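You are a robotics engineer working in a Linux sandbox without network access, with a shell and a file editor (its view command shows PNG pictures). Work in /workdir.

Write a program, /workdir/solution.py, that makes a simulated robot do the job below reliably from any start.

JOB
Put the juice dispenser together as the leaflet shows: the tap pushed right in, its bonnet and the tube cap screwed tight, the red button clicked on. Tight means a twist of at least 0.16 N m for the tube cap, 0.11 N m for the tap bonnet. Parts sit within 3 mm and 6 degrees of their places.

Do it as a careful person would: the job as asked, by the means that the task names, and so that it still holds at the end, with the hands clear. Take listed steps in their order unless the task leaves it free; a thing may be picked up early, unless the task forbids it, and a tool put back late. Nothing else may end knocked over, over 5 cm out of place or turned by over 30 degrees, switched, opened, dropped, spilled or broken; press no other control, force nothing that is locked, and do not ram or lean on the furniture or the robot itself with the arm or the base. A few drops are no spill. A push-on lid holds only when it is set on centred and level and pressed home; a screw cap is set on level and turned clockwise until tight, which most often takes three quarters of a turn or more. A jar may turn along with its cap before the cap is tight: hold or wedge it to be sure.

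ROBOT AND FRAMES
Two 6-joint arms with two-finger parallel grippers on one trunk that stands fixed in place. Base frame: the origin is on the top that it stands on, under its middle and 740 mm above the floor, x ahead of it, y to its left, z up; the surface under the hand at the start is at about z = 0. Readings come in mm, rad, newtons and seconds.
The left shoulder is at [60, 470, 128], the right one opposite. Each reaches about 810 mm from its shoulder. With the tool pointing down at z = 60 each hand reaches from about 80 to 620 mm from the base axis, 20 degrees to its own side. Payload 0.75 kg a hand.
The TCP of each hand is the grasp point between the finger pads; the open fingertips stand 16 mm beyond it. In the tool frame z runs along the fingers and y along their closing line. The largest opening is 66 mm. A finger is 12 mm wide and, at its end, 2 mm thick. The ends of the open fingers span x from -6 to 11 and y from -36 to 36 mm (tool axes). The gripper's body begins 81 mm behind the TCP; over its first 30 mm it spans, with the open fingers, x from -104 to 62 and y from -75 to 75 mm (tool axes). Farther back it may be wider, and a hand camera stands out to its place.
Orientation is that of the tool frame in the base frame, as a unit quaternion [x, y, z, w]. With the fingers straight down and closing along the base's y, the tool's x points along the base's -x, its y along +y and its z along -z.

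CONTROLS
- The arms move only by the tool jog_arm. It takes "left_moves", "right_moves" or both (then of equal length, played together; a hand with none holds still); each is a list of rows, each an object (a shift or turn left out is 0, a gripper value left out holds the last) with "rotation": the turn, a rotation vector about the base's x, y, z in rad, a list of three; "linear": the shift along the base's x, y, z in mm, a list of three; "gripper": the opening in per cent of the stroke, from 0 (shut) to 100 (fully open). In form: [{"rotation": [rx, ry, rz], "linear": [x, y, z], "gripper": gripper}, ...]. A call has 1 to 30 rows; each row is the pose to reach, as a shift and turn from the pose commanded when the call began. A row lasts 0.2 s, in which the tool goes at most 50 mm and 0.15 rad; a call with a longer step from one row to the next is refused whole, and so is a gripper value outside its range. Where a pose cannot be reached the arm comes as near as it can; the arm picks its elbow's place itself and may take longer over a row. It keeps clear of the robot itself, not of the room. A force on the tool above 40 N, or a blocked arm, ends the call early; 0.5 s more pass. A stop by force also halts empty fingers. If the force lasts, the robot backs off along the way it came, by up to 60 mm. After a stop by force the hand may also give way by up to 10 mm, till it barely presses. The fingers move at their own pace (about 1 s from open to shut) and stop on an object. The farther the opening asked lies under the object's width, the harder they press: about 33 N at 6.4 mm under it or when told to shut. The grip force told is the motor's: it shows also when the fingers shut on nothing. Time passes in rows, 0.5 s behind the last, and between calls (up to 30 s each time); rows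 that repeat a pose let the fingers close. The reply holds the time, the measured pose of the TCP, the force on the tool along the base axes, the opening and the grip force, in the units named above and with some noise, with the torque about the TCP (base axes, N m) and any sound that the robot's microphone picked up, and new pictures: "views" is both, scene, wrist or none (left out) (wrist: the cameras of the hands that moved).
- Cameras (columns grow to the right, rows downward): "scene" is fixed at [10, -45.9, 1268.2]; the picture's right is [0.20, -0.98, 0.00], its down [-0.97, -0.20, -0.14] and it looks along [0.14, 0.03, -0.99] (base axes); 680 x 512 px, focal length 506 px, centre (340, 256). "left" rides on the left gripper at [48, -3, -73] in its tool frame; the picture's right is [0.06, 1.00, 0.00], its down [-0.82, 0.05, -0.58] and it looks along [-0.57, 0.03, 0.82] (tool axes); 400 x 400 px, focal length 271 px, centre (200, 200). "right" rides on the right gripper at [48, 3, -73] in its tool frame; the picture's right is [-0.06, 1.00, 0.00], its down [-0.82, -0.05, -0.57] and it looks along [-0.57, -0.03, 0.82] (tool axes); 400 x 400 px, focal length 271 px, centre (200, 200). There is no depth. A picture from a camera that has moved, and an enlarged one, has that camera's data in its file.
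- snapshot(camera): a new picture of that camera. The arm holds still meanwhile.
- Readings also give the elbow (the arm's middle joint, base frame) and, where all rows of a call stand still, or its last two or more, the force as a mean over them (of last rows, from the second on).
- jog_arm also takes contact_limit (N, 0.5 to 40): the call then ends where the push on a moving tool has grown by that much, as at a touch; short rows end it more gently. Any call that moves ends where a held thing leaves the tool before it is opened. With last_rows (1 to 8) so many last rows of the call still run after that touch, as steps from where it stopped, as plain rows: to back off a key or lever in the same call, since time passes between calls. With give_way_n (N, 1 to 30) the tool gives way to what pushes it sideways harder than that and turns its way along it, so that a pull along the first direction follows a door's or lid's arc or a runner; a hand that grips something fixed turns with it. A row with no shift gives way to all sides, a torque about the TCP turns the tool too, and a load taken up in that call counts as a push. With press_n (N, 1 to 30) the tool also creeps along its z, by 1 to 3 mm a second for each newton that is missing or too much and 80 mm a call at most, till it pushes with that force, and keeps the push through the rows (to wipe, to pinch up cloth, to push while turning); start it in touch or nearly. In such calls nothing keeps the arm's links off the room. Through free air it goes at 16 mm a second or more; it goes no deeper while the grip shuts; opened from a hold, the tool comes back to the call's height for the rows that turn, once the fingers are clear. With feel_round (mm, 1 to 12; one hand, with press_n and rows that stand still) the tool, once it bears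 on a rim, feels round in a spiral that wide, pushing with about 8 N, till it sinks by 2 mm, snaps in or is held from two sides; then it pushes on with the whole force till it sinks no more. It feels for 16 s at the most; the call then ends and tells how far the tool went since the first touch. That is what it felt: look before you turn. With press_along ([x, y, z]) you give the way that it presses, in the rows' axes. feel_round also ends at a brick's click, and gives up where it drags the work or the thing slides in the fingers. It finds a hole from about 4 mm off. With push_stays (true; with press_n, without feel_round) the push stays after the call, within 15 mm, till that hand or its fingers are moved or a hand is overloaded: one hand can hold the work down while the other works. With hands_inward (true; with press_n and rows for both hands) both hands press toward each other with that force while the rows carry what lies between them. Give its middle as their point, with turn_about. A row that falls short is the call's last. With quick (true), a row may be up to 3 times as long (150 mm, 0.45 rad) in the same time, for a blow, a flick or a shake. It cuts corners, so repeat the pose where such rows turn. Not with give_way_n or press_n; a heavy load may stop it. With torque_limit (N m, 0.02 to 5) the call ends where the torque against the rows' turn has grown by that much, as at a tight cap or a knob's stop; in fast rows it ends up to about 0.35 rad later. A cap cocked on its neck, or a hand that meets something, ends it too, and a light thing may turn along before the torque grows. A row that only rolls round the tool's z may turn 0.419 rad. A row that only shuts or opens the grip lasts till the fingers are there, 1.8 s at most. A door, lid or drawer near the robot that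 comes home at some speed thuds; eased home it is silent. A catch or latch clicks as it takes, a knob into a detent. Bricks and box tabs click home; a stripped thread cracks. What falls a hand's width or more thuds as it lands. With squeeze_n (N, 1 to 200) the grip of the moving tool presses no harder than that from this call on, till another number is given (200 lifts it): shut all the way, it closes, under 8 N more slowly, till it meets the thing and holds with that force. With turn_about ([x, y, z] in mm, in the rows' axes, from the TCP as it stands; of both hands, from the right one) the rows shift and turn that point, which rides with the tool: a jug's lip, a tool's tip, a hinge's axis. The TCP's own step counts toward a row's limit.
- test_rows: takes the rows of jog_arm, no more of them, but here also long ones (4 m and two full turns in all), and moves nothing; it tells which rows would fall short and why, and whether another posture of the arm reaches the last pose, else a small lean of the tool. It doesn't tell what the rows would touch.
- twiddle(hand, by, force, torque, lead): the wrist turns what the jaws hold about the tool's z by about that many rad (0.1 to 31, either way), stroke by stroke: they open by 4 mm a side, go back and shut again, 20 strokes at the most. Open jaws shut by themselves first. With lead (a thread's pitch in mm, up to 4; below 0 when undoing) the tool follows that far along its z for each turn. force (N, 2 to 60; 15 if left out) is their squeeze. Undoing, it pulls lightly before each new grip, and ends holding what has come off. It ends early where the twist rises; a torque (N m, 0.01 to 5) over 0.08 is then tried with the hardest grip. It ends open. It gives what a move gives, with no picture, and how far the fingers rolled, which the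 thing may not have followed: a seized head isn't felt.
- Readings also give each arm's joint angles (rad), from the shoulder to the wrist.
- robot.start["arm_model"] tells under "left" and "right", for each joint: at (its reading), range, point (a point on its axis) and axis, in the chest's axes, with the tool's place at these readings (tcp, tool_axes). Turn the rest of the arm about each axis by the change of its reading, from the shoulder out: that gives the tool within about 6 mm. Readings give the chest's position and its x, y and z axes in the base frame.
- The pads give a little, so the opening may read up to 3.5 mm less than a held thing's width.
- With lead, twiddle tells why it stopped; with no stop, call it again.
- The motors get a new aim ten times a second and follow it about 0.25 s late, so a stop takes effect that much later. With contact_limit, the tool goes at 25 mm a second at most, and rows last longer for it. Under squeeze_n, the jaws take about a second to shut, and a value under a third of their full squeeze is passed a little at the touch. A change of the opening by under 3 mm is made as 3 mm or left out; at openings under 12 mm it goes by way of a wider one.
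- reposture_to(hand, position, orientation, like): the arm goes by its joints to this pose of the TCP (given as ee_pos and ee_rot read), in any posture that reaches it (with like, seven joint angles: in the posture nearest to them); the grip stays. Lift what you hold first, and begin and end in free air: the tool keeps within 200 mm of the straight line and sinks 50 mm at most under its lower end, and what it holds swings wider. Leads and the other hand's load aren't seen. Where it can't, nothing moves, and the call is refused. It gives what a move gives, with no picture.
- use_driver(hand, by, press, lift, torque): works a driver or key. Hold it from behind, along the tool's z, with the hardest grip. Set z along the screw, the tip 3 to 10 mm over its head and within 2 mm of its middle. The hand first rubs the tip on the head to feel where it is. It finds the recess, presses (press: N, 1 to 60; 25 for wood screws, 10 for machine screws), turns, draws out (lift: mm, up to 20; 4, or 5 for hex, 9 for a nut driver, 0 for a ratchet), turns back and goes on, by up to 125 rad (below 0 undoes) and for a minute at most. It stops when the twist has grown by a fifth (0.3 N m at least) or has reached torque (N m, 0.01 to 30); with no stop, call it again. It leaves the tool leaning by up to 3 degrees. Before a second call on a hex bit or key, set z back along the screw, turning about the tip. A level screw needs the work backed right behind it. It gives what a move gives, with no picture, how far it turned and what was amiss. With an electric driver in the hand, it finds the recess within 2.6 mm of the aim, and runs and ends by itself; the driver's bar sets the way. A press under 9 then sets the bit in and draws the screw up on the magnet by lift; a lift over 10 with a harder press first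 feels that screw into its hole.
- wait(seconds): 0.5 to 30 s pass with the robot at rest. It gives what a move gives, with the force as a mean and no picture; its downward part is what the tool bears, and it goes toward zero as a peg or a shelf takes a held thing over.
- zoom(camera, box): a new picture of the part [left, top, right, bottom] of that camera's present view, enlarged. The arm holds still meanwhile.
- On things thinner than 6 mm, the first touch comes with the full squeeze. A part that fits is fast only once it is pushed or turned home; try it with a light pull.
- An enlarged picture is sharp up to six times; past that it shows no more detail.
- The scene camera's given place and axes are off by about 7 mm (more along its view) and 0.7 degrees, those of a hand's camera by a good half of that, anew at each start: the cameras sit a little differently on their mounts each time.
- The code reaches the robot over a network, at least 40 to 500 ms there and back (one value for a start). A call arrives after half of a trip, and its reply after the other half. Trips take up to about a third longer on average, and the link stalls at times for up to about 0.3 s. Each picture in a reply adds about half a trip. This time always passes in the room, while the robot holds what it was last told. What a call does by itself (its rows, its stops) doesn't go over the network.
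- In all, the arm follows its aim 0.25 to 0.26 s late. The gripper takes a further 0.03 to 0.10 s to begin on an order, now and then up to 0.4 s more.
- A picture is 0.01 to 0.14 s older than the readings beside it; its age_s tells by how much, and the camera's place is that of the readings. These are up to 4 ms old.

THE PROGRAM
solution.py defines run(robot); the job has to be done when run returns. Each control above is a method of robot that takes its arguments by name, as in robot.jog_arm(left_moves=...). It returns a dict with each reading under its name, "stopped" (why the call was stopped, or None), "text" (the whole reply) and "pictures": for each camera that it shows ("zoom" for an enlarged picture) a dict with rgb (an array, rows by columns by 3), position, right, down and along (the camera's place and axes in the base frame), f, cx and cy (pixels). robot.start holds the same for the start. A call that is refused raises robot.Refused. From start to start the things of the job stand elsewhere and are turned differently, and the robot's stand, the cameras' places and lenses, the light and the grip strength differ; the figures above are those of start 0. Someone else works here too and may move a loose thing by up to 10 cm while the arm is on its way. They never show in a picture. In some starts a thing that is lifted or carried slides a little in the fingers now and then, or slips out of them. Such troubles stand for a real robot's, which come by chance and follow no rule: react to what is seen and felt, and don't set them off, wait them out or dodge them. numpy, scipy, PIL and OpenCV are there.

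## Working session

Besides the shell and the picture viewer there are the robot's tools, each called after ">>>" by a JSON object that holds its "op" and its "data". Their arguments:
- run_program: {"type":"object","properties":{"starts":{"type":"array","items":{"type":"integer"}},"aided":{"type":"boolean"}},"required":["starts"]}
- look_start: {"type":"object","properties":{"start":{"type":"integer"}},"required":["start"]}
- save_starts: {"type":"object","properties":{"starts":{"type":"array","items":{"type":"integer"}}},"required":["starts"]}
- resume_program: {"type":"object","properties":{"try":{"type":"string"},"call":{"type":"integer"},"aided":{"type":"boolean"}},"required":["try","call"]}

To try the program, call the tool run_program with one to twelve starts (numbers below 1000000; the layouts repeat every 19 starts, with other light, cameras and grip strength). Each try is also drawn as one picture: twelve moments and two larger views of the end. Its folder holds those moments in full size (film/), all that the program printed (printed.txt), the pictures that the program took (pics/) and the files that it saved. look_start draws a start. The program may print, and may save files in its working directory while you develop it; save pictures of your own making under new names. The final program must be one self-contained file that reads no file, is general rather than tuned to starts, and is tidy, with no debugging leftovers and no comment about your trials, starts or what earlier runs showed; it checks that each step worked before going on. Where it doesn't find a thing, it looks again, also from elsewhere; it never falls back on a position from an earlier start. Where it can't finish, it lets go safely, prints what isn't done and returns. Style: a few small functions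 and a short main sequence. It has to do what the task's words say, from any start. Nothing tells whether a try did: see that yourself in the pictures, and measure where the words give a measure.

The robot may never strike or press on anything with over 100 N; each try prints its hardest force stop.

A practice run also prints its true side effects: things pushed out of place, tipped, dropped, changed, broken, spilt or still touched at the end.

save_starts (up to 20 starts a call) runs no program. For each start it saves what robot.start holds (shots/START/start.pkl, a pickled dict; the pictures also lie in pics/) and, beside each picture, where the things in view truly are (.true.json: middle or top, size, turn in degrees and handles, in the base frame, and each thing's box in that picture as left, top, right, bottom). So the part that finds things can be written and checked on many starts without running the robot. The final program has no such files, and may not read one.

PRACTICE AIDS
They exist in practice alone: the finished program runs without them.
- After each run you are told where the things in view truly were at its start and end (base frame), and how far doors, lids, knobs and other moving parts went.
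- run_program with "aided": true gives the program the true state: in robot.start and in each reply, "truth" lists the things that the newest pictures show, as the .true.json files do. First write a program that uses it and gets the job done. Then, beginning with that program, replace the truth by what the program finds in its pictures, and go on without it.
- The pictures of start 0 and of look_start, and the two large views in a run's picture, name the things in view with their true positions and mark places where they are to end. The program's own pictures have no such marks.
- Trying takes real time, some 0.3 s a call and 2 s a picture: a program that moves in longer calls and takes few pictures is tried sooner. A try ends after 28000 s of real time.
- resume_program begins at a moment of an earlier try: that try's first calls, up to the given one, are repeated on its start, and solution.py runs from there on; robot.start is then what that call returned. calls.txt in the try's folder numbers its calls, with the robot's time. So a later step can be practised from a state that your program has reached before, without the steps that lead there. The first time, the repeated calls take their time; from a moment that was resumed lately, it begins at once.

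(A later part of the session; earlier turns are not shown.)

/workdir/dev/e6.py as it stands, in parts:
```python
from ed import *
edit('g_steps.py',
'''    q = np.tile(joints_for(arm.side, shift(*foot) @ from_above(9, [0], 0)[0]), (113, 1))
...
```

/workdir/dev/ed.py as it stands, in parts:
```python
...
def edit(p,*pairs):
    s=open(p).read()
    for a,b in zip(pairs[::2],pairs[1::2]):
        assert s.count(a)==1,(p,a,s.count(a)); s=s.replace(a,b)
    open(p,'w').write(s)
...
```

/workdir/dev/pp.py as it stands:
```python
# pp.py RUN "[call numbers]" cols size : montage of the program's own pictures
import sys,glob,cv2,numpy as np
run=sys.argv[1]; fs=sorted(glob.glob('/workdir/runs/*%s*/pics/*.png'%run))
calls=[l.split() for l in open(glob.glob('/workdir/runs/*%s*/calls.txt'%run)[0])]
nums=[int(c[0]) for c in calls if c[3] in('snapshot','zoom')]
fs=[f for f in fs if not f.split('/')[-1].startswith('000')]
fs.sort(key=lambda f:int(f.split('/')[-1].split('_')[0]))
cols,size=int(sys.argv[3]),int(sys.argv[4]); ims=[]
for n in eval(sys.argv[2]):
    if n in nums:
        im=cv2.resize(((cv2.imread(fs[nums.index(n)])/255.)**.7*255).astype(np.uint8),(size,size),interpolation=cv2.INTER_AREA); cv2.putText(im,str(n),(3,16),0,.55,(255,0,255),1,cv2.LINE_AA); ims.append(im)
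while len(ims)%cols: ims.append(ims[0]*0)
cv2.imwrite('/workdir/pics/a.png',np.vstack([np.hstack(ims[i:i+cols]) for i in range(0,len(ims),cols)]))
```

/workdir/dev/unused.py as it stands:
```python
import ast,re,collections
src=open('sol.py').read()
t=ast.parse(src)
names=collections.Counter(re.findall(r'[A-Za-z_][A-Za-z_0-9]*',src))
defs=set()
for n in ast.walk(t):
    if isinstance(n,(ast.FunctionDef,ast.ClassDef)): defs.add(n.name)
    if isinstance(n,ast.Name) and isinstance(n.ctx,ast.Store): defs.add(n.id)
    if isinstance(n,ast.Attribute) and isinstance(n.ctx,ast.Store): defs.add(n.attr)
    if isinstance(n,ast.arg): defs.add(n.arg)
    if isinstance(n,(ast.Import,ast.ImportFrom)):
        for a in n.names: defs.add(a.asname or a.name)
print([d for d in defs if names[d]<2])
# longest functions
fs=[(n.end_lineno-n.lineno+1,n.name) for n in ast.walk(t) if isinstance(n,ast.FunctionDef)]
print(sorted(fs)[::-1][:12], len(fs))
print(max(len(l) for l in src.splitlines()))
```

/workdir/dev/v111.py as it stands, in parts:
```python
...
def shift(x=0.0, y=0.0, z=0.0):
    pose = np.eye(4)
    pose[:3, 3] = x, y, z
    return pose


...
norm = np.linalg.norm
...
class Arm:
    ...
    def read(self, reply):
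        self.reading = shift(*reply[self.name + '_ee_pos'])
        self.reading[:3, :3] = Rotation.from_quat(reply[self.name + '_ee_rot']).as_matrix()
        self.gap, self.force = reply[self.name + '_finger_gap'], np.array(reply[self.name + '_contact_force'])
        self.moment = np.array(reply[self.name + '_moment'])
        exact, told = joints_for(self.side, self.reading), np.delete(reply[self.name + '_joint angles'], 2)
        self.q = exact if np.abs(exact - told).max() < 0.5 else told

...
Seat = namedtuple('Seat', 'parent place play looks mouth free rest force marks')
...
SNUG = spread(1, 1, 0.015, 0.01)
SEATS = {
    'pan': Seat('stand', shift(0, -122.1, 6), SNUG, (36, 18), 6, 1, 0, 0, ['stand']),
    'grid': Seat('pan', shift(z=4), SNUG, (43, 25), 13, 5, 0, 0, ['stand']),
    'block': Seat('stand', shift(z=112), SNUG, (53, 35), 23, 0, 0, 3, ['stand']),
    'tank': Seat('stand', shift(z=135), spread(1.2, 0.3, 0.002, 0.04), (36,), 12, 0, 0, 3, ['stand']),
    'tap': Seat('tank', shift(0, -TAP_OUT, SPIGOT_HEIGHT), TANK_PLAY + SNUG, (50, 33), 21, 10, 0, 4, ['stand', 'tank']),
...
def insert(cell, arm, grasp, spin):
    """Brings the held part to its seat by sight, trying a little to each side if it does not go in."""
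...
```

View /workdir/runs/111_start402/film.png

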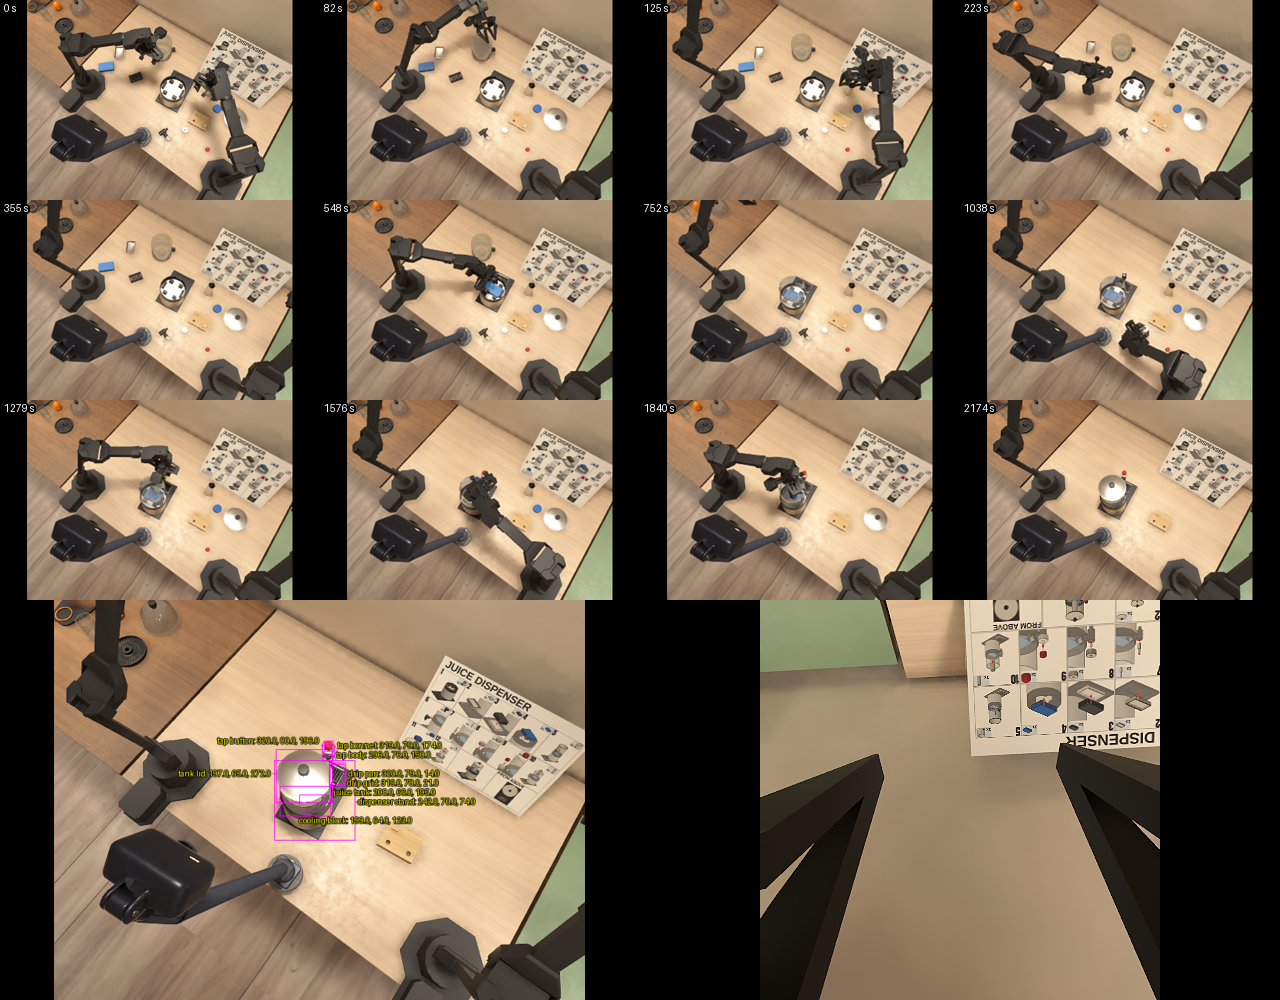

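```bash
cd /workdir; grep -h "TRUTH grid" runs/10[0-6]_*/log.txt runs/9[0-9]_*/log.txt 2>/dev/null | grep ", 21.0\]" | cut -c1-160 | awk '!s[$0]++' | tail -60 | head -40; grep -n "def truth" -A14 dev/dbg.py; grep -n "zoom" runs/111_start403/calls.txt | head -40 | awk '{printf "%s ", $0}' | sed 's/[0-9]*://g; s/ s zoom/;/g'
```

```text
  TRUTH grid [131.0, 51.0, 21.0] yaw 91.0 tilt 0 [10.0, 31.0] in seat [  1.  -1.   0.   0.   0. 180.]
  TRUTH grid [309.0, 73.0, 21.0] yaw -85.0 tilt 0 [10.0, 31.0] in seat [ 1.  -0.1  0.   0.   0.   0. ]
  TRUTH grid [326.0, 80.0, 21.0] yaw -84.0 tilt 0 [10.0, 31.0] in seat [ -1.    0.1   0.    0.    0.  180. ]
  TRUTH grid [128.0, 62.0, 21.0] yaw 86.0 tilt 0 [10.0, 31.0] in seat [-0.1  1.   0.   0.   0.  -0. ]
  TRUTH grid [130.0, 67.0, 21.0] yaw -91.0 tilt 0 [10.0, 31.0] in seat [  -1.    1.    0.   -0.   -0. -180.]
  TRUTH grid [124.0, 78.0, 21.0] yaw 87.0 tilt 0 [10.0, 31.0] in seat [-0.  0.  0.  0.  0.  1.]
  TRUTH grid [128.0, 55.0, 21.0] yaw -89.0 tilt 0 [10.0, 31.0] in seat [ 0.  0.  0.  0.  0. -1.]
  TRUTH grid [120.0, 50.0, 21.0] yaw -85.0 tilt 0 [10.0, 31.0] in seat [ -1.1  -0.9   0.    0.    0.  180. ]
  TRUTH grid [322.0, 66.0, 21.0] yaw 92.0 tilt 0 [10.0, 31.0] in seat [ 0.  1.  0.  0.  0. -0.]
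  TRUTH grid [132.0, 54.0, 21.0] yaw -83.0 tilt 0 [10.0, 31.0] in seat [ -0.1  -1.    0.    0.    0.  179. ]
  TRUTH grid [414.0, 17.0, 21.0] yaw -84.0 tilt 0 [10.0, 31.0] in seat [  1.1   0.9   0.    0.    0.  180. ]
  TRUTH grid [314.0, 45.0, 21.0] yaw 85.0 tilt 0 [10.0, 31.0] in seat [-1.1  0.9  0.   0.   0.   0. ]
  TRUTH grid [323.0, 60.0, 21.0] yaw 90.0 tilt 0 [10.0, 31.0] in seat [ 0. -1.  0.  0.  0.  0.]
  TRUTH grid [127.0, 56.0, 21.0] yaw -85.0 tilt 0 [10.0, 31.0] in seat [   1.    -0.1    0.    -0.    -0.  -179. ]
  TRUTH grid [129.0, 76.0, 21.0] yaw 87.0 tilt 0 [10.0, 31.0] in seat [ -0.1   1.    0.    0.    0.  180. ]
  TRUTH grid [308.0, 1.0, 21.0] yaw -91.0 tilt 0 [10.0, 31.0] in seat [  -1.    1.    0.   -0.   -0. -180.]
  TRUTH grid [119.0, 68.0, 21.0] yaw 85.0 tilt 0 [10.0, 31.0] in seat [  -2.    -0.2    0.    -0.    -0.  -180. ]
  TRUTH grid [130.0, 70.0, 21.0] yaw -94.0 tilt 0 [10.0, 31.0] in seat [-1.  -0.1  0.   0.   0.   1. ]
  TRUTH grid [130.0, 75.0, 21.0] yaw -94.0 tilt 0 [10.0, 31.0] in seat [  0.9   1.1   0.    0.    0.  180. ]
  TRUTH grid [128.0, 65.0, 21.0] yaw 89.0 tilt 0 [10.0, 31.0] in seat [0. 0. 0. 0. 0. 1.]
  TRUTH grid [124.0, 89.0, 21.0] yaw 81.0 tilt 0 [10.0, 31.0] in seat [ 0.8  1.1  0.   0.   0.  -0. ]
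  TRUTH grid [121.0, 63.0, 21.0] yaw -89.0 tilt 0 [10.0, 31.0] in seat [-1.  0.  0.  0.  0.  0.]
  TRUTH grid [308.0, 2.0, 21.0] yaw -92.0 tilt 0 [10.0, 31.0] in seat [   0.    0.    0.   -0.   -0. -180.]
  TRUTH grid [121.0, 82.0, 21.0] yaw -98.0 tilt 0 [10.0, 31.0] in seat [1.  0.1 0.  0.  0.  0. ]
  TRUTH grid [129.0, 59.0, 21.0] yaw -86.0 tilt 0 [10.0, 31.0] in seat [  0.9  -1.1   0.    0.    0.  180. ]
  TRUTH grid [126.0, 56.0, 21.0] yaw 92.0 tilt 0 [10.0, 31.0] in seat [-0.  0.  0.  0.  0. -0.]
  TRUTH grid [320.0, 59.0, 21.0] yaw -90.0 tilt 0 [10.0, 31.0] in seat [ 1. -1.  0.  0.  0. -1.]
  TRUTH grid [213.0, 230.0, 11.0] yaw -160.0 tilt 0 [0.0, 21.0] in seat [-166.1 -109.9  -10.     0.     0.   -69. ]
  TRUTH grid [320.0, 62.0, 21.0] yaw -91.0 tilt 0 [10.0, 31.0] in seat [ 0. -1.  0.  0.  0.  0.]
  TRUTH grid [130.0, 62.0, 21.0] yaw 87.0 tilt 0 [10.0, 31.0] in seat [-0.9 -1.1  0.   0.   0.  -0. ]
  TRUTH grid [122.0, 64.0, 21.0] yaw -91.0 tilt 0 [10.0, 31.0] in seat [  -0.    1.    0.   -0.   -0. -180.]
  TRUTH grid [118.0, 52.0, 21.0] yaw -84.0 tilt 0 [10.0, 31.0] in seat [  0.  -0.   0.   0.   0. 180.]
  TRUTH grid [131.0, 65.0, 21.0] yaw -89.0 tilt 0 [10.0, 31.0] in seat [  -1.    0.    0.   -0.   -0. -179.]
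  TRUTH grid [320.0, 72.0, 21.0] yaw 92.0 tilt 0 [10.0, 31.0] in seat [ 0.  1.  0.  0.  0. -0.]
64:def truth(cell,*names):
65-    for n in names:
66-        if n in S.truth:
67-            t=S.truth[n]; par=SEATS[n].parent if n in SEATS else None
68-            log('  TRUTH',n,t['centre'],'yaw',t['yaw'],'tilt',t['tilt'],t['foot_top_z'],'in seat',vec(inv(tpose(S.truth[par])@SEATS[n].place)@tpose(t)) if par in S.truth else '')
69-def checkpoint(cell,name):
70-    robot,cell.robot=cell.robot,None
71-    for a in cell.arms: a.lens.maps=None; a.lens.blockers=[]
72-    pickle.dump((cell,S.calls,S.truth),open(name+'.pkl','wb')); cell.robot=robot
73-    log('CHECKPOINT',name,'call',S.calls)
74-def restore(robot,path):
75-    cell,S.calls,S.truth=pickle.load(open('/workdir/runs/'+path+'.pkl','rb')); cell.robot=robot; S.cell=cell
76-    for t in cell.things.values():
77-        new=Thing(t.name); new.__dict__.update({k:v for k,v in t.__dict__.items() if k not in('model','handle')}); t.__dict__.update(new.__dict__)
78-    return cell
110 342.6; 112 349.8; 116 367.0; 281 680.4; 284 692.7; 288 709.8; 304 758.2; 306 763.8; 309 773.0; 334 868.1; 337 877.7; 339 884.8; 387 975.4; 389 982.7; 392 994.0; 408 1043.3; 411 1055.0; 415 1075.5; 444 1181.0; 447 1192.1; 451 1212.0; 491 1278.1; 493 1286.0; 495 1291.2; 564 1483.0; 566 1490.7; 570 1508.5; 603 1564.2; 607 1582.7; 609 1587.7; 634 1637.9; 637 1643.8; 660 1680.0; 662 1684.0; 665 1697.2; 691 1755.9; 694 1762.0; 718 1801.2; 721 1816.1; 723 1821.3; 
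```

View /workdir/runs/111_start403/film.png

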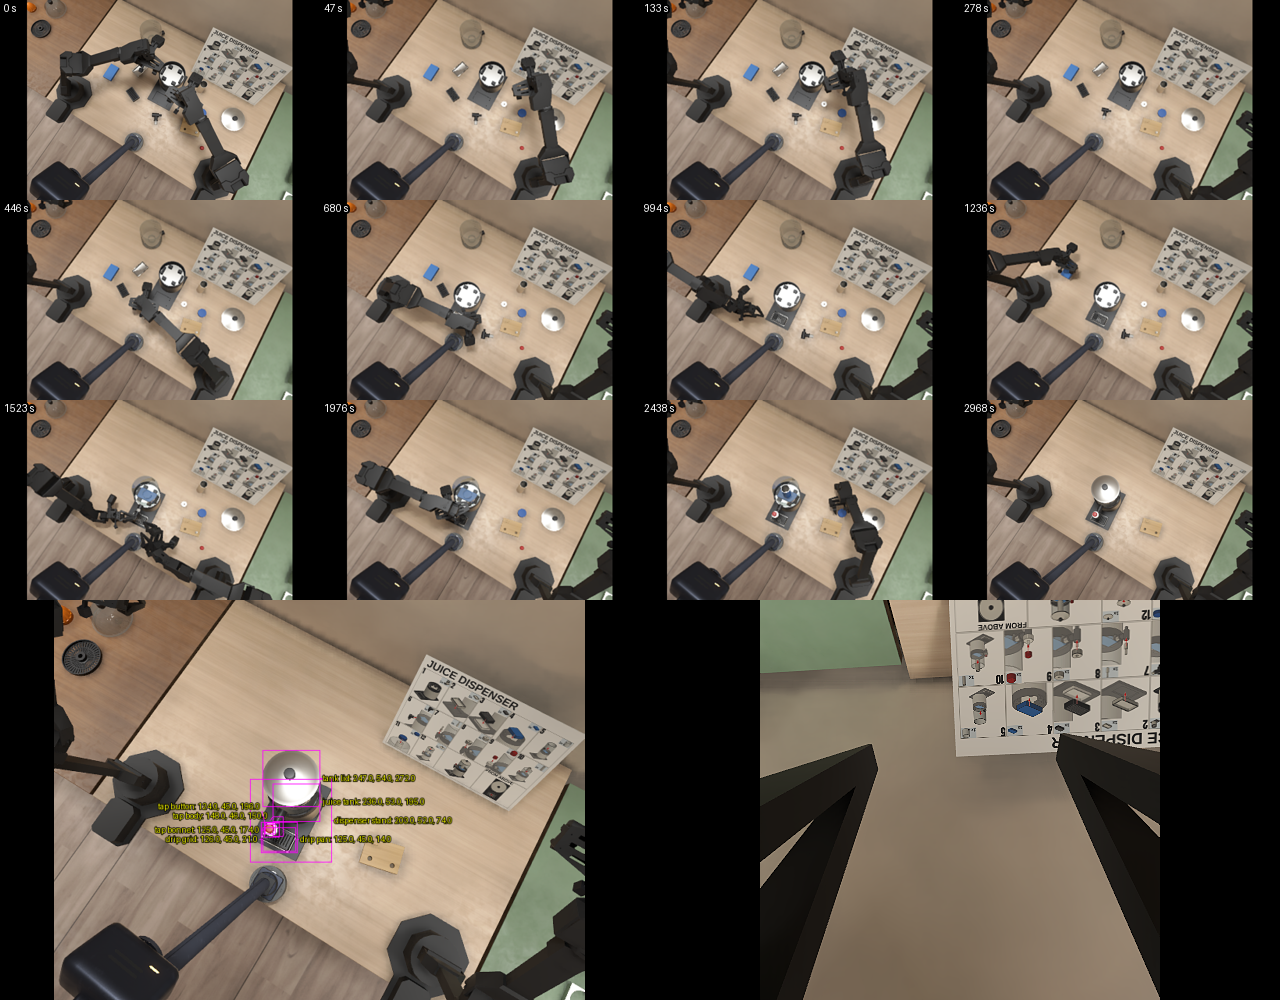

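```bash
cd /workdir; python3 dev/pp.py 111_start403 "[281,284,288,304,306,309,334,337,339,387,389,392,408,411,415,444,447,451]" 6 230
```

```text
(no output)
```

View /workdir/pics/a.png

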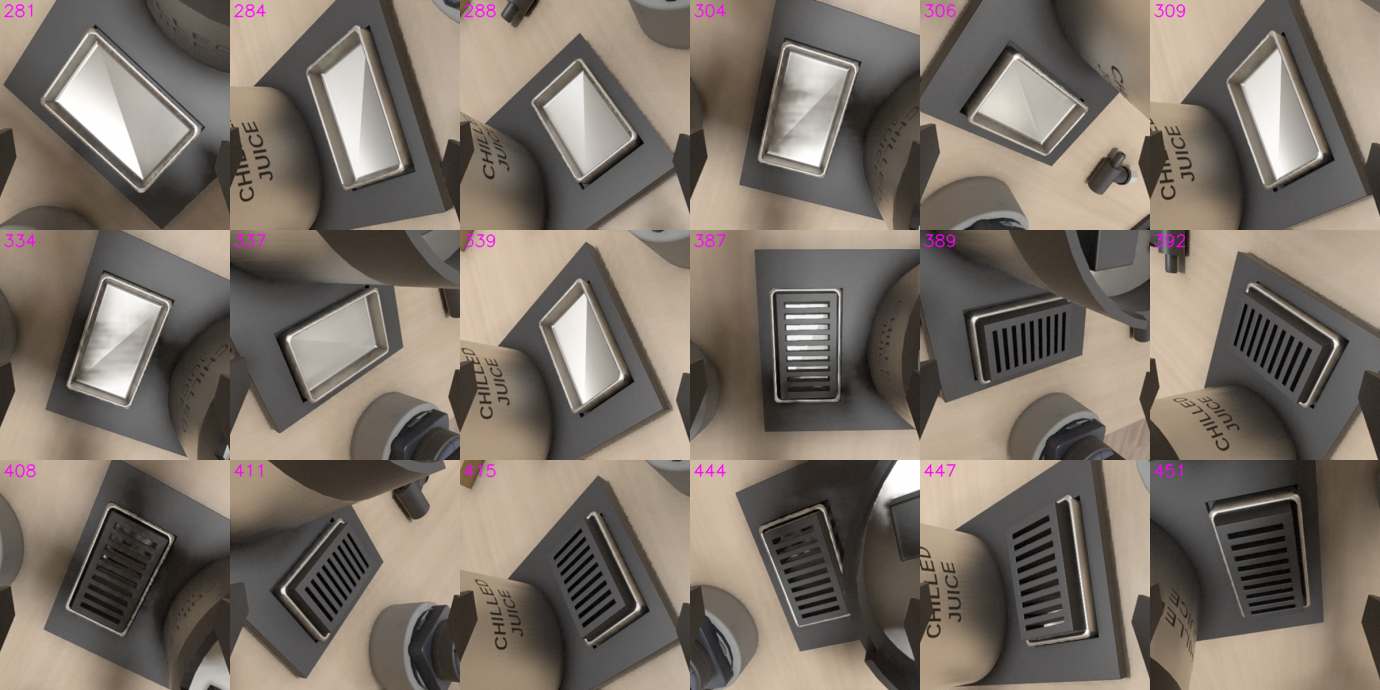

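```bash
cd /workdir; python3 - <<'EOF'
import glob,re,numpy as np
np.set_printoptions(precision=1,suppress=True,linewidth=200)
P=[];G=[]
for f in sorted(glob.glob('runs/*/log.txt')):
    n=int(f.split('/')[1].split('_')[0])
    if n<70: continue
    s=open(f).read()
    p=re.findall(r'TRUTH pan \[([^\]]*), 14.0\] yaw (\S+) .*in seat \[([^\]]*)\]',s); g=re.findall(r'TRUTH grid \[([^\]]*), 21.0\] yaw (\S+) .*in seat \[([^\]]*)\]',s)
    if p and g:
        a=np.array(p[-1][2].split(),float); b=np.array(g[-1][2].split(),float)
        if np.abs(a[:2]).max()>6 or np.abs(b[:2]).max()>6: continue
        sg=1 if abs(a[5])<90 else -1
        P.append(a[:2]); G.append(sg*b[:2])
P=np.array(P);G=np.array(G);T=P+G
print(len(P)); 
for n,v in ('pan',P),('grid in pan',G),('grid in stand',T): print(n,v.mean(0),v.std(0).round(2),np.sort(np.linalg.norm(v,axis=1))[-10:])
EOF
```

```text
53
pan [ 0.4 -0.2] [1.  0.8] [1.8 1.8 1.9 1.9 1.9 2.1 2.1 2.4 2.4 2.6]
grid in pan [-0.1  0.1] [0.8 0.8] [1.4 1.4 1.4 1.4 1.4 1.4 1.5 1.7 1.8 2. ]
grid in stand [ 0.3 -0.1] [1.4 1.3] [2.3 2.5 2.8 3.  3.  3.  3.2 3.3 3.9 3.9]
```

```bash
cd /workdir/dev; export PYTHONPATH=/workdir/dev:$PYTHONPATH; python3 - <<'EOF'
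from ed import *
edit('g_steps.py',"'grid': Seat('pan', shift(z=4), SNUG,","'grid': Seat('stand', shift(0, -122.1, 10), SNUG,")
EOF
python3 build.py; python3 unused.py; diff sol.py v111.py; grep -n "'pan'" sol.py | cut -c1-140; cp sol.py ../solution.py; cp sol.py v112.py; python3 -c "
import sys; sys.path.insert(0,'/workdir'); import solution; print(solution.SEATS['grid'].place[:3,3])"; rm -rf /workdir/__pycache__
```

```text
[]
[(32, 'route'), (30, 'drag'), (27, '__init__'), (25, 'push_home'), (23, 'look_around'), (21, 'viewpoints'), (21, 'solve'), (21, 'search'), (21, 'find'), (21, 'clearance'), (20, 'enter'), (19, 'sight_held')] 205
140
1650c1650
<     'grid': Seat('stand', shift(0, -122.1, 10), SNUG, (43, 25), 13, 5, 0, 0, ['stand']),
---
>     'grid': Seat('pan', shift(z=4), SNUG, (43, 25), 13, 5, 0, 0, ['stand']),
280:    'pan': [Box((90, 56, 1), drawn=None), rectangle(88.6, 55, 15.5), rectangle(79.6, 46, 2.5)]
308:CLARITY = {'tank': 0.45, 'bonnet': 0.75, 'tube': 0.75, 'plunger': 0.8, 'tap': 0.85, 'pan': 0.9}
351:    'pan': (turns(24, 0.5), {'grey': dots(66, 32, 3)}),
375:    'pan': Handle(56, np.concatenate([shift(x) @ from_above(14.8, TILTS) for x in (0, 20, -20, 32, -32)]), turns(2)),
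1649:    'pan': Seat('stand', shift(0, -122.1, 6), SNUG, (36, 18), 6, 1, 0, 0, ['stand']),
1661:LEVEL = {'tank': 0.03, 'pan': 0.06, 'lid': 0.04}
2230:STEPS = [('fit the drip pan', fit_in_stand, 'pan'), ('fit the drip grid', fit_in_stand, 'grid'),
[   0.  -122.1   10. ]
```

>>> {"op": "run_program", "data": {"starts": [412,413,414,415,416,417,418,419,420,421,422,423]}}

```text
start 412: the program ran to its end; ended at 2289 s after 1202 calls; force stops 0; side effects: none; picture: runs/112_start412/film.png
truly, at the start (base frame, mm): dispenser stand middle [378.0, -14.0, 74.0], turned 93.0 degrees; drip pan middle [176.0, 165.0, 8.0], turned 58.0 degrees; drip grid middle [301.0, 243.0, 11.0], turned 140.0 degrees; cooling block middle [232.0, 411.0, 11.0], turned 148.0 degrees; juice tank middle [485.0, 171.0, 60.0], turned -108.0 degrees; tap body middle [176.0, -140.0, 12.0], turned -22.0 degrees; valve plunger middle [264.0, -302.0, 35.0], turned -90.0 degrees; ice tube middle [428.0, -131.0, 60.0], turned -85.0 degrees; tank lid middle [432.0, -258.0, 24.0], turned 88.0 degrees; tap bonnet middle [203.0, 23.0, 8.0], turned -137.0 degrees; tap button middle [97.0, -296.0, 8.0], turned 33.0 degrees; tube cap middle [271.0, -153.0, 8.0], turned 67.0 degrees; tap holder middle [285.0, -267.0, 14.0], turned -90.0 degrees; leaflet middle [628.0, -300.0, 133.0], turned -89.0 degrees
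truly, at the end (base frame, mm): dispenser stand middle [242.0, 63.0, 74.0], turned 91.0 degrees; drip pan middle [320.0, 64.0, 14.0], turned 92.0 degrees; drip grid middle [321.0, 64.0, 21.0], turned -88.0 degrees; cooling block middle [197.0, 62.0, 123.0], turned 91.0 degrees; juice tank middle [208.0, 61.0, 195.0], turned 91.0 degrees; tap body middle [296.0, 62.0, 150.0], turned 91.0 degrees; ice tube middle [196.0, 61.0, 199.0], turned 39.0 degrees; tank lid middle [197.0, 61.0, 272.0], turned -79.0 degrees; tap bonnet middle [319.0, 62.0, 174.0], turned 105.0 degrees; tap button middle [320.0, 63.0, 196.0], turned -127.0 degrees; tube cap middle [196.0, 61.0, 255.0], turned -137.0 degrees
pan: the pan is not properly in the hand
pan: stopped in row 1 (left hand): the held thing left the tool; the commanded pose is now the measured one

start 413: the program ran to its end; ended at 2575 s after 1522 calls; force stops 0; side effects: none; picture: runs/112_start413/film.png
truly, at the start (base frame, mm): dispenser stand middle [269.0, -43.0, 74.0], turned -85.0 degrees; drip pan middle [344.0, 381.0, 8.0], turned -143.0 degrees; drip grid middle [107.0, 125.0, 11.0], turned 68.0 degrees; cooling block middle [223.0, 166.0, 11.0], turned 90.0 degrees; juice tank middle [410.0, 187.0, 60.0], turned 43.0 degrees; tap body middle [68.0, -171.0, 12.0], turned 151.0 degrees; valve plunger middle [201.0, -357.0, 35.0], turned -92.0 degrees; ice tube middle [409.0, -200.0, 60.0], turned -179.0 degrees; tank lid middle [351.0, -351.0, 24.0], turned -2.0 degrees; tap bonnet middle [249.0, -226.0, 8.0], turned -167.0 degrees; tap button middle [331.0, -503.0, 8.0], turned 84.0 degrees; tube cap middle [341.0, -228.0, 8.0], turned -107.0 degrees; leaflet middle [568.0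, -354.0, 133.0], turned -89.0 degrees; tap holder middle [223.0, -323.0, 14.0], turned -92.0 degrees
truly, at the end (base frame, mm): dispenser stand middle [207.0, 64.0, 74.0], turned -98.0 degrees; drip pan middle [130.0, 74.0, 14.0], turned 82.0 degrees; drip grid middle [131.0, 75.0, 21.0], turned 83.0 degrees; cooling block middle [250.0, 58.0, 123.0], turned -98.0 degrees; juice tank middle [240.0, 58.0, 195.0], turned -98.0 degrees; tap body middle [152.0, 70.0, 150.0], turned -98.0 degrees; ice tube middle [251.0, 57.0, 199.0], turned 8.0 degrees; tank lid middle [250.0, 57.0, 272.0], turned 150.0 degrees; tap bonnet middle [129.0, 73.0, 174.0], turned 18.0 degrees; tap button middle [128.0, 74.0, 196.0], turned -16.0 degrees; tube cap middle [251.0, 57.0, 255.0], turned 167.0 degrees
pan: the stand is not where it was

start 414: the program ran to its end; ended at 2353 s after 1161 calls; force stops 0; side effects: none; picture: runs/112_start414/film.png
truly, at the start (base frame, mm): dispenser stand middle [306.0, 50.0, 74.0], turned -90.0 degrees; drip pan middle [266.0, 395.0, 8.0], turned -150.0 degrees; drip grid middle [411.0, 517.0, 11.0], turned 132.0 degrees; cooling block middle [4.0, 175.0, 11.0], turned -100.0 degrees; juice tank middle [473.0, 233.0, 60.0], turned -109.0 degrees; tap body middle [124.0, -95.0, 12.0], turned 170.0 degrees; valve plunger middle [204.0, -280.0, 35.0], turned -89.0 degrees; ice tube middle [349.0, -135.0, 60.0], turned 125.0 degrees; tank lid middle [353.0, -270.0, 24.0], turned -87.0 degrees; tap bonnet middle [118.0, -8.0, 8.0], turned 118.0 degrees; tap button middle [12.0, -243.0, 8.0], turned 55.0 degrees; tube cap middle [220.0, -87.0, 8.0], turned -173.0 degrees; tap holder middle [225.0, -245.0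, 14.0], turned -89.0 degrees; leaflet middle [550.0, -274.0, 133.0], turned -90.0 degrees
truly, at the end (base frame, mm): dispenser stand middle [208.0, 64.0, 74.0], turned -88.0 degrees; drip pan middle [131.0, 59.0, 14.0], turned 92.0 degrees; drip grid middle [131.0, 59.0, 21.0], turned 91.0 degrees; cooling block middle [251.0, 66.0, 123.0], turned -87.0 degrees; juice tank middle [241.0, 65.0, 195.0], turned -88.0 degrees; tap body middle [153.0, 61.0, 150.0], turned -88.0 degrees; ice tube middle [253.0, 66.0, 199.0], turned 138.0 degrees; tank lid middle [252.0, 65.0, 272.0], turned 46.0 degrees; tap bonnet middle [130.0, 60.0, 174.0], turned 18.0 degrees; tap button middle [129.0, 61.0, 196.0], turned -111.0 degrees; tube cap middle [253.0, 66.0, 255.0], turned 177.0 degrees

start 415: the program ran to its end; ended at 1941 s after 1072 calls; force stops 0; side effects: none; picture: runs/112_start415/film.png
truly, at the start (base frame, mm): dispenser stand middle [215.0, -19.0, 74.0], turned -103.0 degrees; drip pan middle [481.0, 12.0, 8.0], turned -77.0 degrees; drip grid middle [195.0, 153.0, 11.0], turned 150.0 degrees; cooling block middle [174.0, 347.0, 11.0], turned -171.0 degrees; juice tank middle [376.0, 314.0, 60.0], turned -27.0 degrees; tap body middle [366.0, -488.0, 12.0], turned 29.0 degrees; valve plunger middle [135.0, -342.0, 35.0], turned -112.0 degrees; ice tube middle [467.0, -104.0, 60.0], turned -118.0 degrees; tank lid middle [360.0, -320.0, 24.0], turned -101.0 degrees; tap bonnet middle [168.0, -184.0, 8.0], turned 80.0 degrees; tap button middle [185.0, -425.0, 8.0], turned -87.0 degrees; tube cap middle [336.0, -194.0, 8.0], turned -1.0 degrees; tap holder middle [167.0, -317.0, 14.0], turned -112.0 degrees; leaflet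 middle [564.0, -388.0, 133.0], turned -90.0 degrees
truly, at the end (base frame, mm): dispenser stand middle [201.0, 75.0, 74.0], turned -95.0 degrees; drip pan middle [123.0, 82.0, 14.0], turned 86.0 degrees; drip grid middle [123.0, 83.0, 21.0], turned 86.0 degrees; cooling block middle [245.0, 71.0, 123.0], turned -95.0 degrees; juice tank middle [235.0, 72.0, 195.0], turned -95.0 degrees; tap body middle [146.0, 80.0, 150.0], turned -95.0 degrees; ice tube middle [246.0, 71.0, 199.0], turned 161.0 degrees; tank lid middle [246.0, 70.0, 272.0], turned 44.0 degrees; tap bonnet middle [124.0, 82.0, 174.0], turned -101.0 degrees; tap button middle [123.0, 82.0, 196.0], turned -173.0 degrees; tube cap middle [246.0, 71.0, 255.0], turned 5.0 degrees

start 416: the program ran to its end; ended at 3109 s after 1612 calls; force stops 0; side effects: none; picture: runs/112_start416/film.png
truly, at the start (base frame, mm): dispenser stand middle [510.0, 62.0, 74.0], turned -88.0 degrees; drip pan middle [200.0, 231.0, 8.0], turned 42.0 degrees; drip grid middle [155.0, 16.0, 11.0], turned 84.0 degrees; cooling block middle [251.0, 441.0, 11.0], turned -33.0 degrees; juice tank middle [421.0, 279.0, 60.0], turned 141.0 degrees; tap body middle [297.0, 44.0, 12.0], turned -90.0 degrees; valve plunger middle [214.0, -275.0, 35.0], turned -96.0 degrees; ice tube middle [442.0, -169.0, 60.0], turned 143.0 degrees; tank lid middle [368.0, -388.0, 24.0], turned -3.0 degrees; tap bonnet middle [176.0, -137.0, 8.0], turned 158.0 degrees; tap button middle [95.0, -332.0, 8.0], turned -142.0 degrees; tube cap middle [332.0, -40.0, 8.0], turned -117.0 degrees; tap holder middle [238.0, -242.0, 14.0], turned -96.0 degrees; leaflet middle [629.0, -280.0, 133.0], turned -90.0 degrees
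truly, at the end (base frame, mm): dispenser stand middle [209.0, 62.0, 74.0], turned -91.0 degrees; drip pan middle [131.0, 63.0, 14.0], turned -91.0 degrees; drip grid middle [131.0, 63.0, 21.0], turned -91.0 degrees; cooling block middle [253.0, 63.0, 123.0], turned -91.0 degrees; juice tank middle [242.0, 60.0, 195.0], turned -90.0 degrees; tap body middle [153.0, 60.0, 150.0], turned -90.0 degrees; ice tube middle [253.0, 60.0, 199.0], turned -142.0 degrees; tank lid middle [253.0, 60.0, 272.0], turned 157.0 degrees; tap bonnet middle [130.0, 60.0, 174.0], turned 107.0 degrees; tap button middle [129.0, 61.0, 196.0], turned 69.0 degrees; tube cap middle [253.0, 60.0, 255.0], turned -33.0 degrees
pan: stopped in row 8 (right hand): the held thing left the tool; the commanded pose is now the measured one
pan: the stand is not where it was
button: the button does not sit in its place
button: no arm can move the button as needed

start 417: the program ran to its end; ended at 2318 s after 1204 calls; force stops 0; side effects: none; picture: runs/112_start417/film.png
truly, at the start (base frame, mm): dispenser stand middle [379.0, -7.0, 74.0], turned -73.0 degrees; drip pan middle [177.0, -2.0, 8.0], turned 97.0 degrees; drip grid middle [309.0, 251.0, 11.0], turned 103.0 degrees; cooling block middle [166.0, 259.0, 11.0], turned 102.0 degrees; juice tank middle [459.0, 344.0, 60.0], turned 61.0 degrees; tap body middle [246.0, -453.0, 12.0], turned -28.0 degrees; valve plunger middle [249.0, -290.0, 35.0], turned -90.0 degrees; ice tube middle [430.0, -182.0, 60.0], turned -71.0 degrees; tank lid middle [412.0, -371.0, 24.0], turned 177.0 degrees; tap bonnet middle [81.0, -177.0, 8.0], turned -112.0 degrees; tap button middle [174.0, -338.0, 8.0], turned -50.0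 degrees; tube cap middle [358.0, -209.0, 8.0], turned 92.0 degrees; tap holder middle [270.0, -255.0, 14.0], turned -90.0 degrees; leaflet middle [629.0, -280.0, 133.0], turned -90.0 degrees
truly, at the end (base frame, mm): dispenser stand middle [207.0, 64.0, 74.0], turned -88.0 degrees; drip pan middle [129.0, 61.0, 14.0], turned -88.0 degrees; drip grid middle [129.0, 61.0, 21.0], turned -89.0 degrees; cooling block middle [250.0, 66.0, 123.0], turned 92.0 degrees; juice tank middle [240.0, 64.0, 195.0], turned -88.0 degrees; tap body middle [151.0, 61.0, 150.0], turned -88.0 degrees; ice tube middle [251.0, 65.0, 199.0], turned 13.0 degrees; tank lid middle [251.0, 64.0, 272.0], turned -31.0 degrees; tap bonnet middle [128.0, 60.0, 174.0], turned 168.0 degrees; tap button middle [127.0, 60.0, 196.0], turned -170.0 degrees; tube cap middle [251.0, 65.0, 255.0], turned 111.0 degrees
pan: the pan does not show at its place

start 418: the program ran to its end; ended at 2474 s after 1255 calls; force stops 0; side effects: none; picture: runs/112_start418/film.png
truly, at the start (base frame, mm): dispenser stand middle [343.0, -10.0, 74.0], turned 88.0 degrees; drip pan middle [176.0, 210.0, 8.0], turned 147.0 degrees; drip grid middle [243.0, 354.0, 11.0], turned 5.0 degrees; cooling block middle [270.0, 510.0, 11.0], turned -48.0 degrees; juice tank middle [421.0, 207.0, 60.0], turned -122.0 degrees; valve plunger middle [185.0, -282.0, 35.0], turned -72.0 degrees; ice tube middle [451.0, -146.0, 60.0], turned 159.0 degrees; tank lid middle [442.0, -293.0, 24.0], turned -85.0 degrees; tap bonnet middle [121.0, 9.0, 8.0], turned -121.0 degrees; tap button middle [350.0, -421.0, 8.0], turned 14.0 degrees; tube cap middle [308.0, -145.0, 8.0], turned -84.0 degrees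; tap holder middle [194.0, -242.0, 14.0], turned -72.0 degrees
truly, at the end (base frame, mm): dispenser stand middle [248.0, 68.0, 74.0], turned 95.0 degrees; drip pan middle [325.0, 74.0, 14.0], turned 95.0 degrees; drip grid middle [324.0, 76.0, 21.0], turned 95.0 degrees; cooling block middle [204.0, 65.0, 123.0], turned -85.0 degrees; juice tank middle [215.0, 66.0, 195.0], turned 94.0 degrees; tap body middle [303.0, 72.0, 150.0], turned 94.0 degrees; ice tube middle [204.0, 65.0, 199.0], turned -89.0 degrees; tank lid middle [203.0, 65.0, 272.0], turned 51.0 degrees; tap bonnet middle [326.0, 74.0, 174.0], turned -135.0 degrees; tap button middle [327.0, 75.0, 196.0], turned -82.0 degrees; tube cap middle [204.0, 65.0, 255.0], turned -84.0 degrees
grid: the grid does not sit in its place

start 419: the program ran to its end; ended at 3180 s after 1415 calls; force stops 0; side effects: none; picture: runs/112_start419/film.png
truly, at the start (base frame, mm): dispenser stand middle [365.0, -35.0, 74.0], turned -77.0 degrees; drip pan middle [178.0, -92.0, 8.0], turned -72.0 degrees; drip grid middle [167.0, 119.0, 11.0], turned 57.0 degrees; cooling block middle [127.0, 285.0, 11.0], turned 170.0 degrees; juice tank middle [380.0, 291.0, 60.0], turned 95.0 degrees; tap body middle [178.0, -371.0, 12.0], turned 89.0 degrees; valve plunger middle [249.0, -340.0, 35.0], turned -90.0 degrees; ice tube middle [410.0, -194.0, 60.0], turned -65.0 degrees; tank lid middle [418.0, -360.0, 24.0], turned 101.0 degrees; tap bonnet middle [278.0, -176.0, 8.0], turned -70.0 degrees; tap button middle [98.0, -336.0, 8.0], turned -157.0 degrees; tube cap middle [340.0, -190.0, 8.0], turned -90.0 degrees; tap holder middle [270.0, -305.0, 14.0], turned -90.0 degrees;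 leaflet middle [624.0, -321.0, 133.0], turned -90.0 degrees
truly, at the end (base frame, mm): dispenser stand middle [205.0, 60.0, 74.0], turned -88.0 degrees; drip pan middle [126.0, 58.0, 14.0], turned 92.0 degrees; drip grid middle [125.0, 59.0, 21.0], turned 92.0 degrees; cooling block middle [250.0, 60.0, 123.0], turned -88.0 degrees; juice tank middle [238.0, 59.0, 195.0], turned -88.0 degrees; tap body middle [149.0, 57.0, 150.0], turned -88.0 degrees; ice tube middle [249.0, 60.0, 199.0], turned -163.0 degrees; tank lid middle [249.0, 59.0, 272.0], turned -47.0 degrees; tap bonnet middle [127.0, 56.0, 174.0], turned -46.0 degrees; tap button middle [126.0, 56.0, 196.0], turned 36.0 degrees; tube cap middle [249.0, 60.0, 255.0], turned -152.0 degrees
pan: the stand is not where it was
tap: the tap does not stay right in and straight

start 420: the program ran to its end; ended at 1971 s after 1087 calls; force stops 0; side effects: none; picture: runs/112_start420/film.png
truly, at the start (base frame, mm): dispenser stand middle [373.0, 45.0, 74.0], turned 95.0 degrees; drip pan middle [213.0, 259.0, 8.0], turned -30.0 degrees; drip grid middle [426.0, 452.0, 11.0], turned 128.0 degrees; cooling block middle [275.0, 420.0, 11.0], turned 26.0 degrees; juice tank middle [425.0, 251.0, 60.0], turned 43.0 degrees; tap body middle [75.0, -295.0, 12.0], turned -84.0 degrees; valve plunger middle [179.0, -186.0, 35.0], turned -94.0 degrees; ice tube middle [469.0, -141.0, 60.0], turned 11.0 degrees; tank lid middle [392.0, -323.0, 24.0], turned -11.0 degrees; tap bonnet middle [309.0, -100.0, 8.0], turned 16.0 degrees; tap button middle [250.0, -328.0, 8.0], turned -68.0 degrees; tube cap middle [397.0, -89.0, 8.0], turned 92.0 degrees; tap holder middle [202.0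, -152.0, 14.0], turned -94.0 degrees; leaflet middle [618.0, -216.0, 133.0], turned -88.0 degrees
truly, at the end (base frame, mm): dispenser stand middle [236.0, 58.0, 74.0], turned 89.0 degrees; drip pan middle [313.0, 57.0, 14.0], turned 89.0 degrees; drip grid middle [314.0, 58.0, 21.0], turned 89.0 degrees; cooling block middle [191.0, 59.0, 123.0], turned -91.0 degrees; juice tank middle [202.0, 57.0, 195.0], turned 89.0 degrees; tap body middle [290.0, 56.0, 150.0], turned 89.0 degrees; ice tube middle [190.0, 58.0, 199.0], turned -40.0 degrees; tank lid middle [190.0, 57.0, 272.0], turned -152.0 degrees; tap bonnet middle [313.0, 55.0, 174.0], turned 23.0 degrees; tap button middle [314.0, 56.0, 196.0], turned 170.0 degrees; tube cap middle [190.0, 58.0, 255.0], turned 173.0 degrees
tank: the tank is not where it was

start 421: the program ran to its end; ended at 2058 s after 1046 calls; force stops 0; side effects: none; picture: runs/112_start421/film.png
truly, at the start (base frame, mm): dispenser stand middle [339.0, 8.0, 74.0], turned 96.0 degrees; drip pan middle [345.0, 457.0, 8.0], turned 34.0 degrees; drip grid middle [269.0, 258.0, 11.0], turned 147.0 degrees; cooling block middle [218.0, 457.0, 11.0], turned 135.0 degrees; juice tank middle [517.0, 222.0, 60.0], turned 47.0 degrees; tap body middle [86.0, -99.0, 12.0], turned -109.0 degrees; valve plunger middle [247.0, -249.0, 35.0], turned -85.0 degrees; ice tube middle [440.0, -158.0, 60.0], turned -175.0 degrees; tank lid middle [396.0, -374.0, 24.0], turned -4.0 degrees; tap bonnet middle [170.0, -170.0, 8.0], turned -52.0 degrees; tap button middle [154.0, -333.0, 8.0], turned 81.0 degrees; tube cap middle [387.0, -258.0, 8.0], turned -176.0 degrees; tap holder middle [265.0, -213.0, 14.0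], turned -85.0 degrees; leaflet middle [629.0, -250.0, 133.0], turned -90.0 degrees
truly, at the end (base frame, mm): dispenser stand middle [235.0, 58.0, 74.0], turned 90.0 degrees; drip pan middle [313.0, 56.0, 14.0], turned 89.0 degrees; drip grid middle [313.0, 57.0, 21.0], turned -91.0 degrees; cooling block middle [192.0, 58.0, 123.0], turned -91.0 degrees; juice tank middle [201.0, 58.0, 195.0], turned 90.0 degrees; tap body middle [290.0, 57.0, 150.0], turned 90.0 degrees; ice tube middle [190.0, 58.0, 199.0], turned -74.0 degrees; tank lid middle [190.0, 57.0, 272.0], turned -125.0 degrees; tap bonnet middle [312.0, 57.0, 174.0], turned 88.0 degrees; tap button middle [312.0, 57.0, 196.0], turned -59.0 degrees; tube cap middle [190.0, 58.0, 255.0], turned -170.0 degrees

start 422: the program ran to its end; ended at 2176 s after 1187 calls; force stops 0; side effects: none; picture: runs/112_start422/film.png
truly, at the start (base frame, mm): dispenser stand middle [368.0, -1.0, 74.0], turned -88.0 degrees; drip pan middle [385.0, 202.0, 8.0], turned 166.0 degrees; drip grid middle [227.0, 157.0, 11.0], turned 66.0 degrees; cooling block middle [277.0, 345.0, 11.0], turned -179.0 degrees; juice tank middle [602.0, 241.0, 60.0], turned 60.0 degrees; tap body middle [175.0, -41.0, 12.0], turned -152.0 degrees; valve plunger middle [221.0, -271.0, 35.0], turned -77.0 degrees; ice tube middle [456.0, -172.0, 60.0], turned -8.0 degrees; tank lid middle [398.0, -418.0, 24.0], turned 69.0 degrees; tap bonnet middle [331.0, -133.0, 8.0], turned 47.0 degrees; tap button middle [165.0, -341.0, 8.0], turned 96.0 degrees; tube cap middle [338.0, -248.0, 8.0], turned 111.0 degrees; tap holder middle [234.0, -232.0, 14.0], turned -77.0 degrees; leaflet middle [629.0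, -280.0, 133.0], turned -90.0 degrees
truly, at the end (base frame, mm): dispenser stand middle [205.0, 60.0, 74.0], turned -91.0 degrees; drip pan middle [127.0, 62.0, 14.0], turned -91.0 degrees; drip grid middle [127.0, 63.0, 21.0], turned 90.0 degrees; cooling block middle [249.0, 60.0, 123.0], turned 89.0 degrees; juice tank middle [239.0, 59.0, 195.0], turned -91.0 degrees; tap body middle [151.0, 61.0, 150.0], turned -91.0 degrees; ice tube middle [251.0, 59.0, 199.0], turned 65.0 degrees; tank lid middle [250.0, 58.0, 272.0], turned -31.0 degrees; tap bonnet middle [128.0, 61.0, 174.0], turned 39.0 degrees; tap button middle [127.0, 62.0, 196.0], turned -25.0 degrees; tube cap middle [251.0, 59.0, 255.0], turned 92.0 degrees

start 423: the program ran to its end; ended at 2099 s after 1228 calls; force stops 0; side effects: none; picture: runs/112_start423/film.png
truly, at the start (base frame, mm): dispenser stand middle [384.0, 0.0, 74.0], turned -87.0 degrees; drip pan middle [146.0, 101.0, 8.0], turned 57.0 degrees; drip grid middle [179.0, 314.0, 11.0], turned 144.0 degrees; cooling block middle [450.0, 429.0, 11.0], turned 3.0 degrees; juice tank middle [413.0, 243.0, 60.0], turned 47.0 degrees; valve plunger middle [270.0, -291.0, 35.0], turned -79.0 degrees; ice tube middle [423.0, -146.0, 60.0], turned -16.0 degrees; tank lid middle [433.0, -276.0, 24.0], turned -87.0 degrees; tap bonnet middle [211.0, -121.0, 8.0], turned -15.0 degrees; tap button middle [86.0, -204.0, 8.0], turned 114.0 degrees; tube cap middle [327.0, -131.0, 8.0], turned -19.0 degrees; tap holder middle [284.0, -252.0, 14.0], turned -79.0 degrees; leaflet middle [619.0, -336.0, 133.0], turned -89.0 degrees
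truly, at the end (base frame, mm): dispenser stand middle [206.0, 61.0, 74.0], turned -84.0 degrees; drip pan middle [129.0, 53.0, 14.0], turned 96.0 degrees; drip grid middle [130.0, 52.0, 21.0], turned 95.0 degrees; cooling block middle [250.0, 66.0, 123.0], turned -84.0 degrees; juice tank middle [239.0, 63.0, 195.0], turned -85.0 degrees; tap body middle [151.0, 56.0, 150.0], turned -85.0 degrees; ice tube middle [251.0, 64.0, 199.0], turned -87.0 degrees; tank lid middle [250.0, 63.0, 272.0], turned 49.0 degrees; tap bonnet middle [128.0, 54.0, 174.0], turned -161.0 degrees; tap button middle [127.0, 55.0, 196.0], turned -29.0 degrees; tube cap middle [251.0, 64.0, 255.0], turned 59.0 degrees
```

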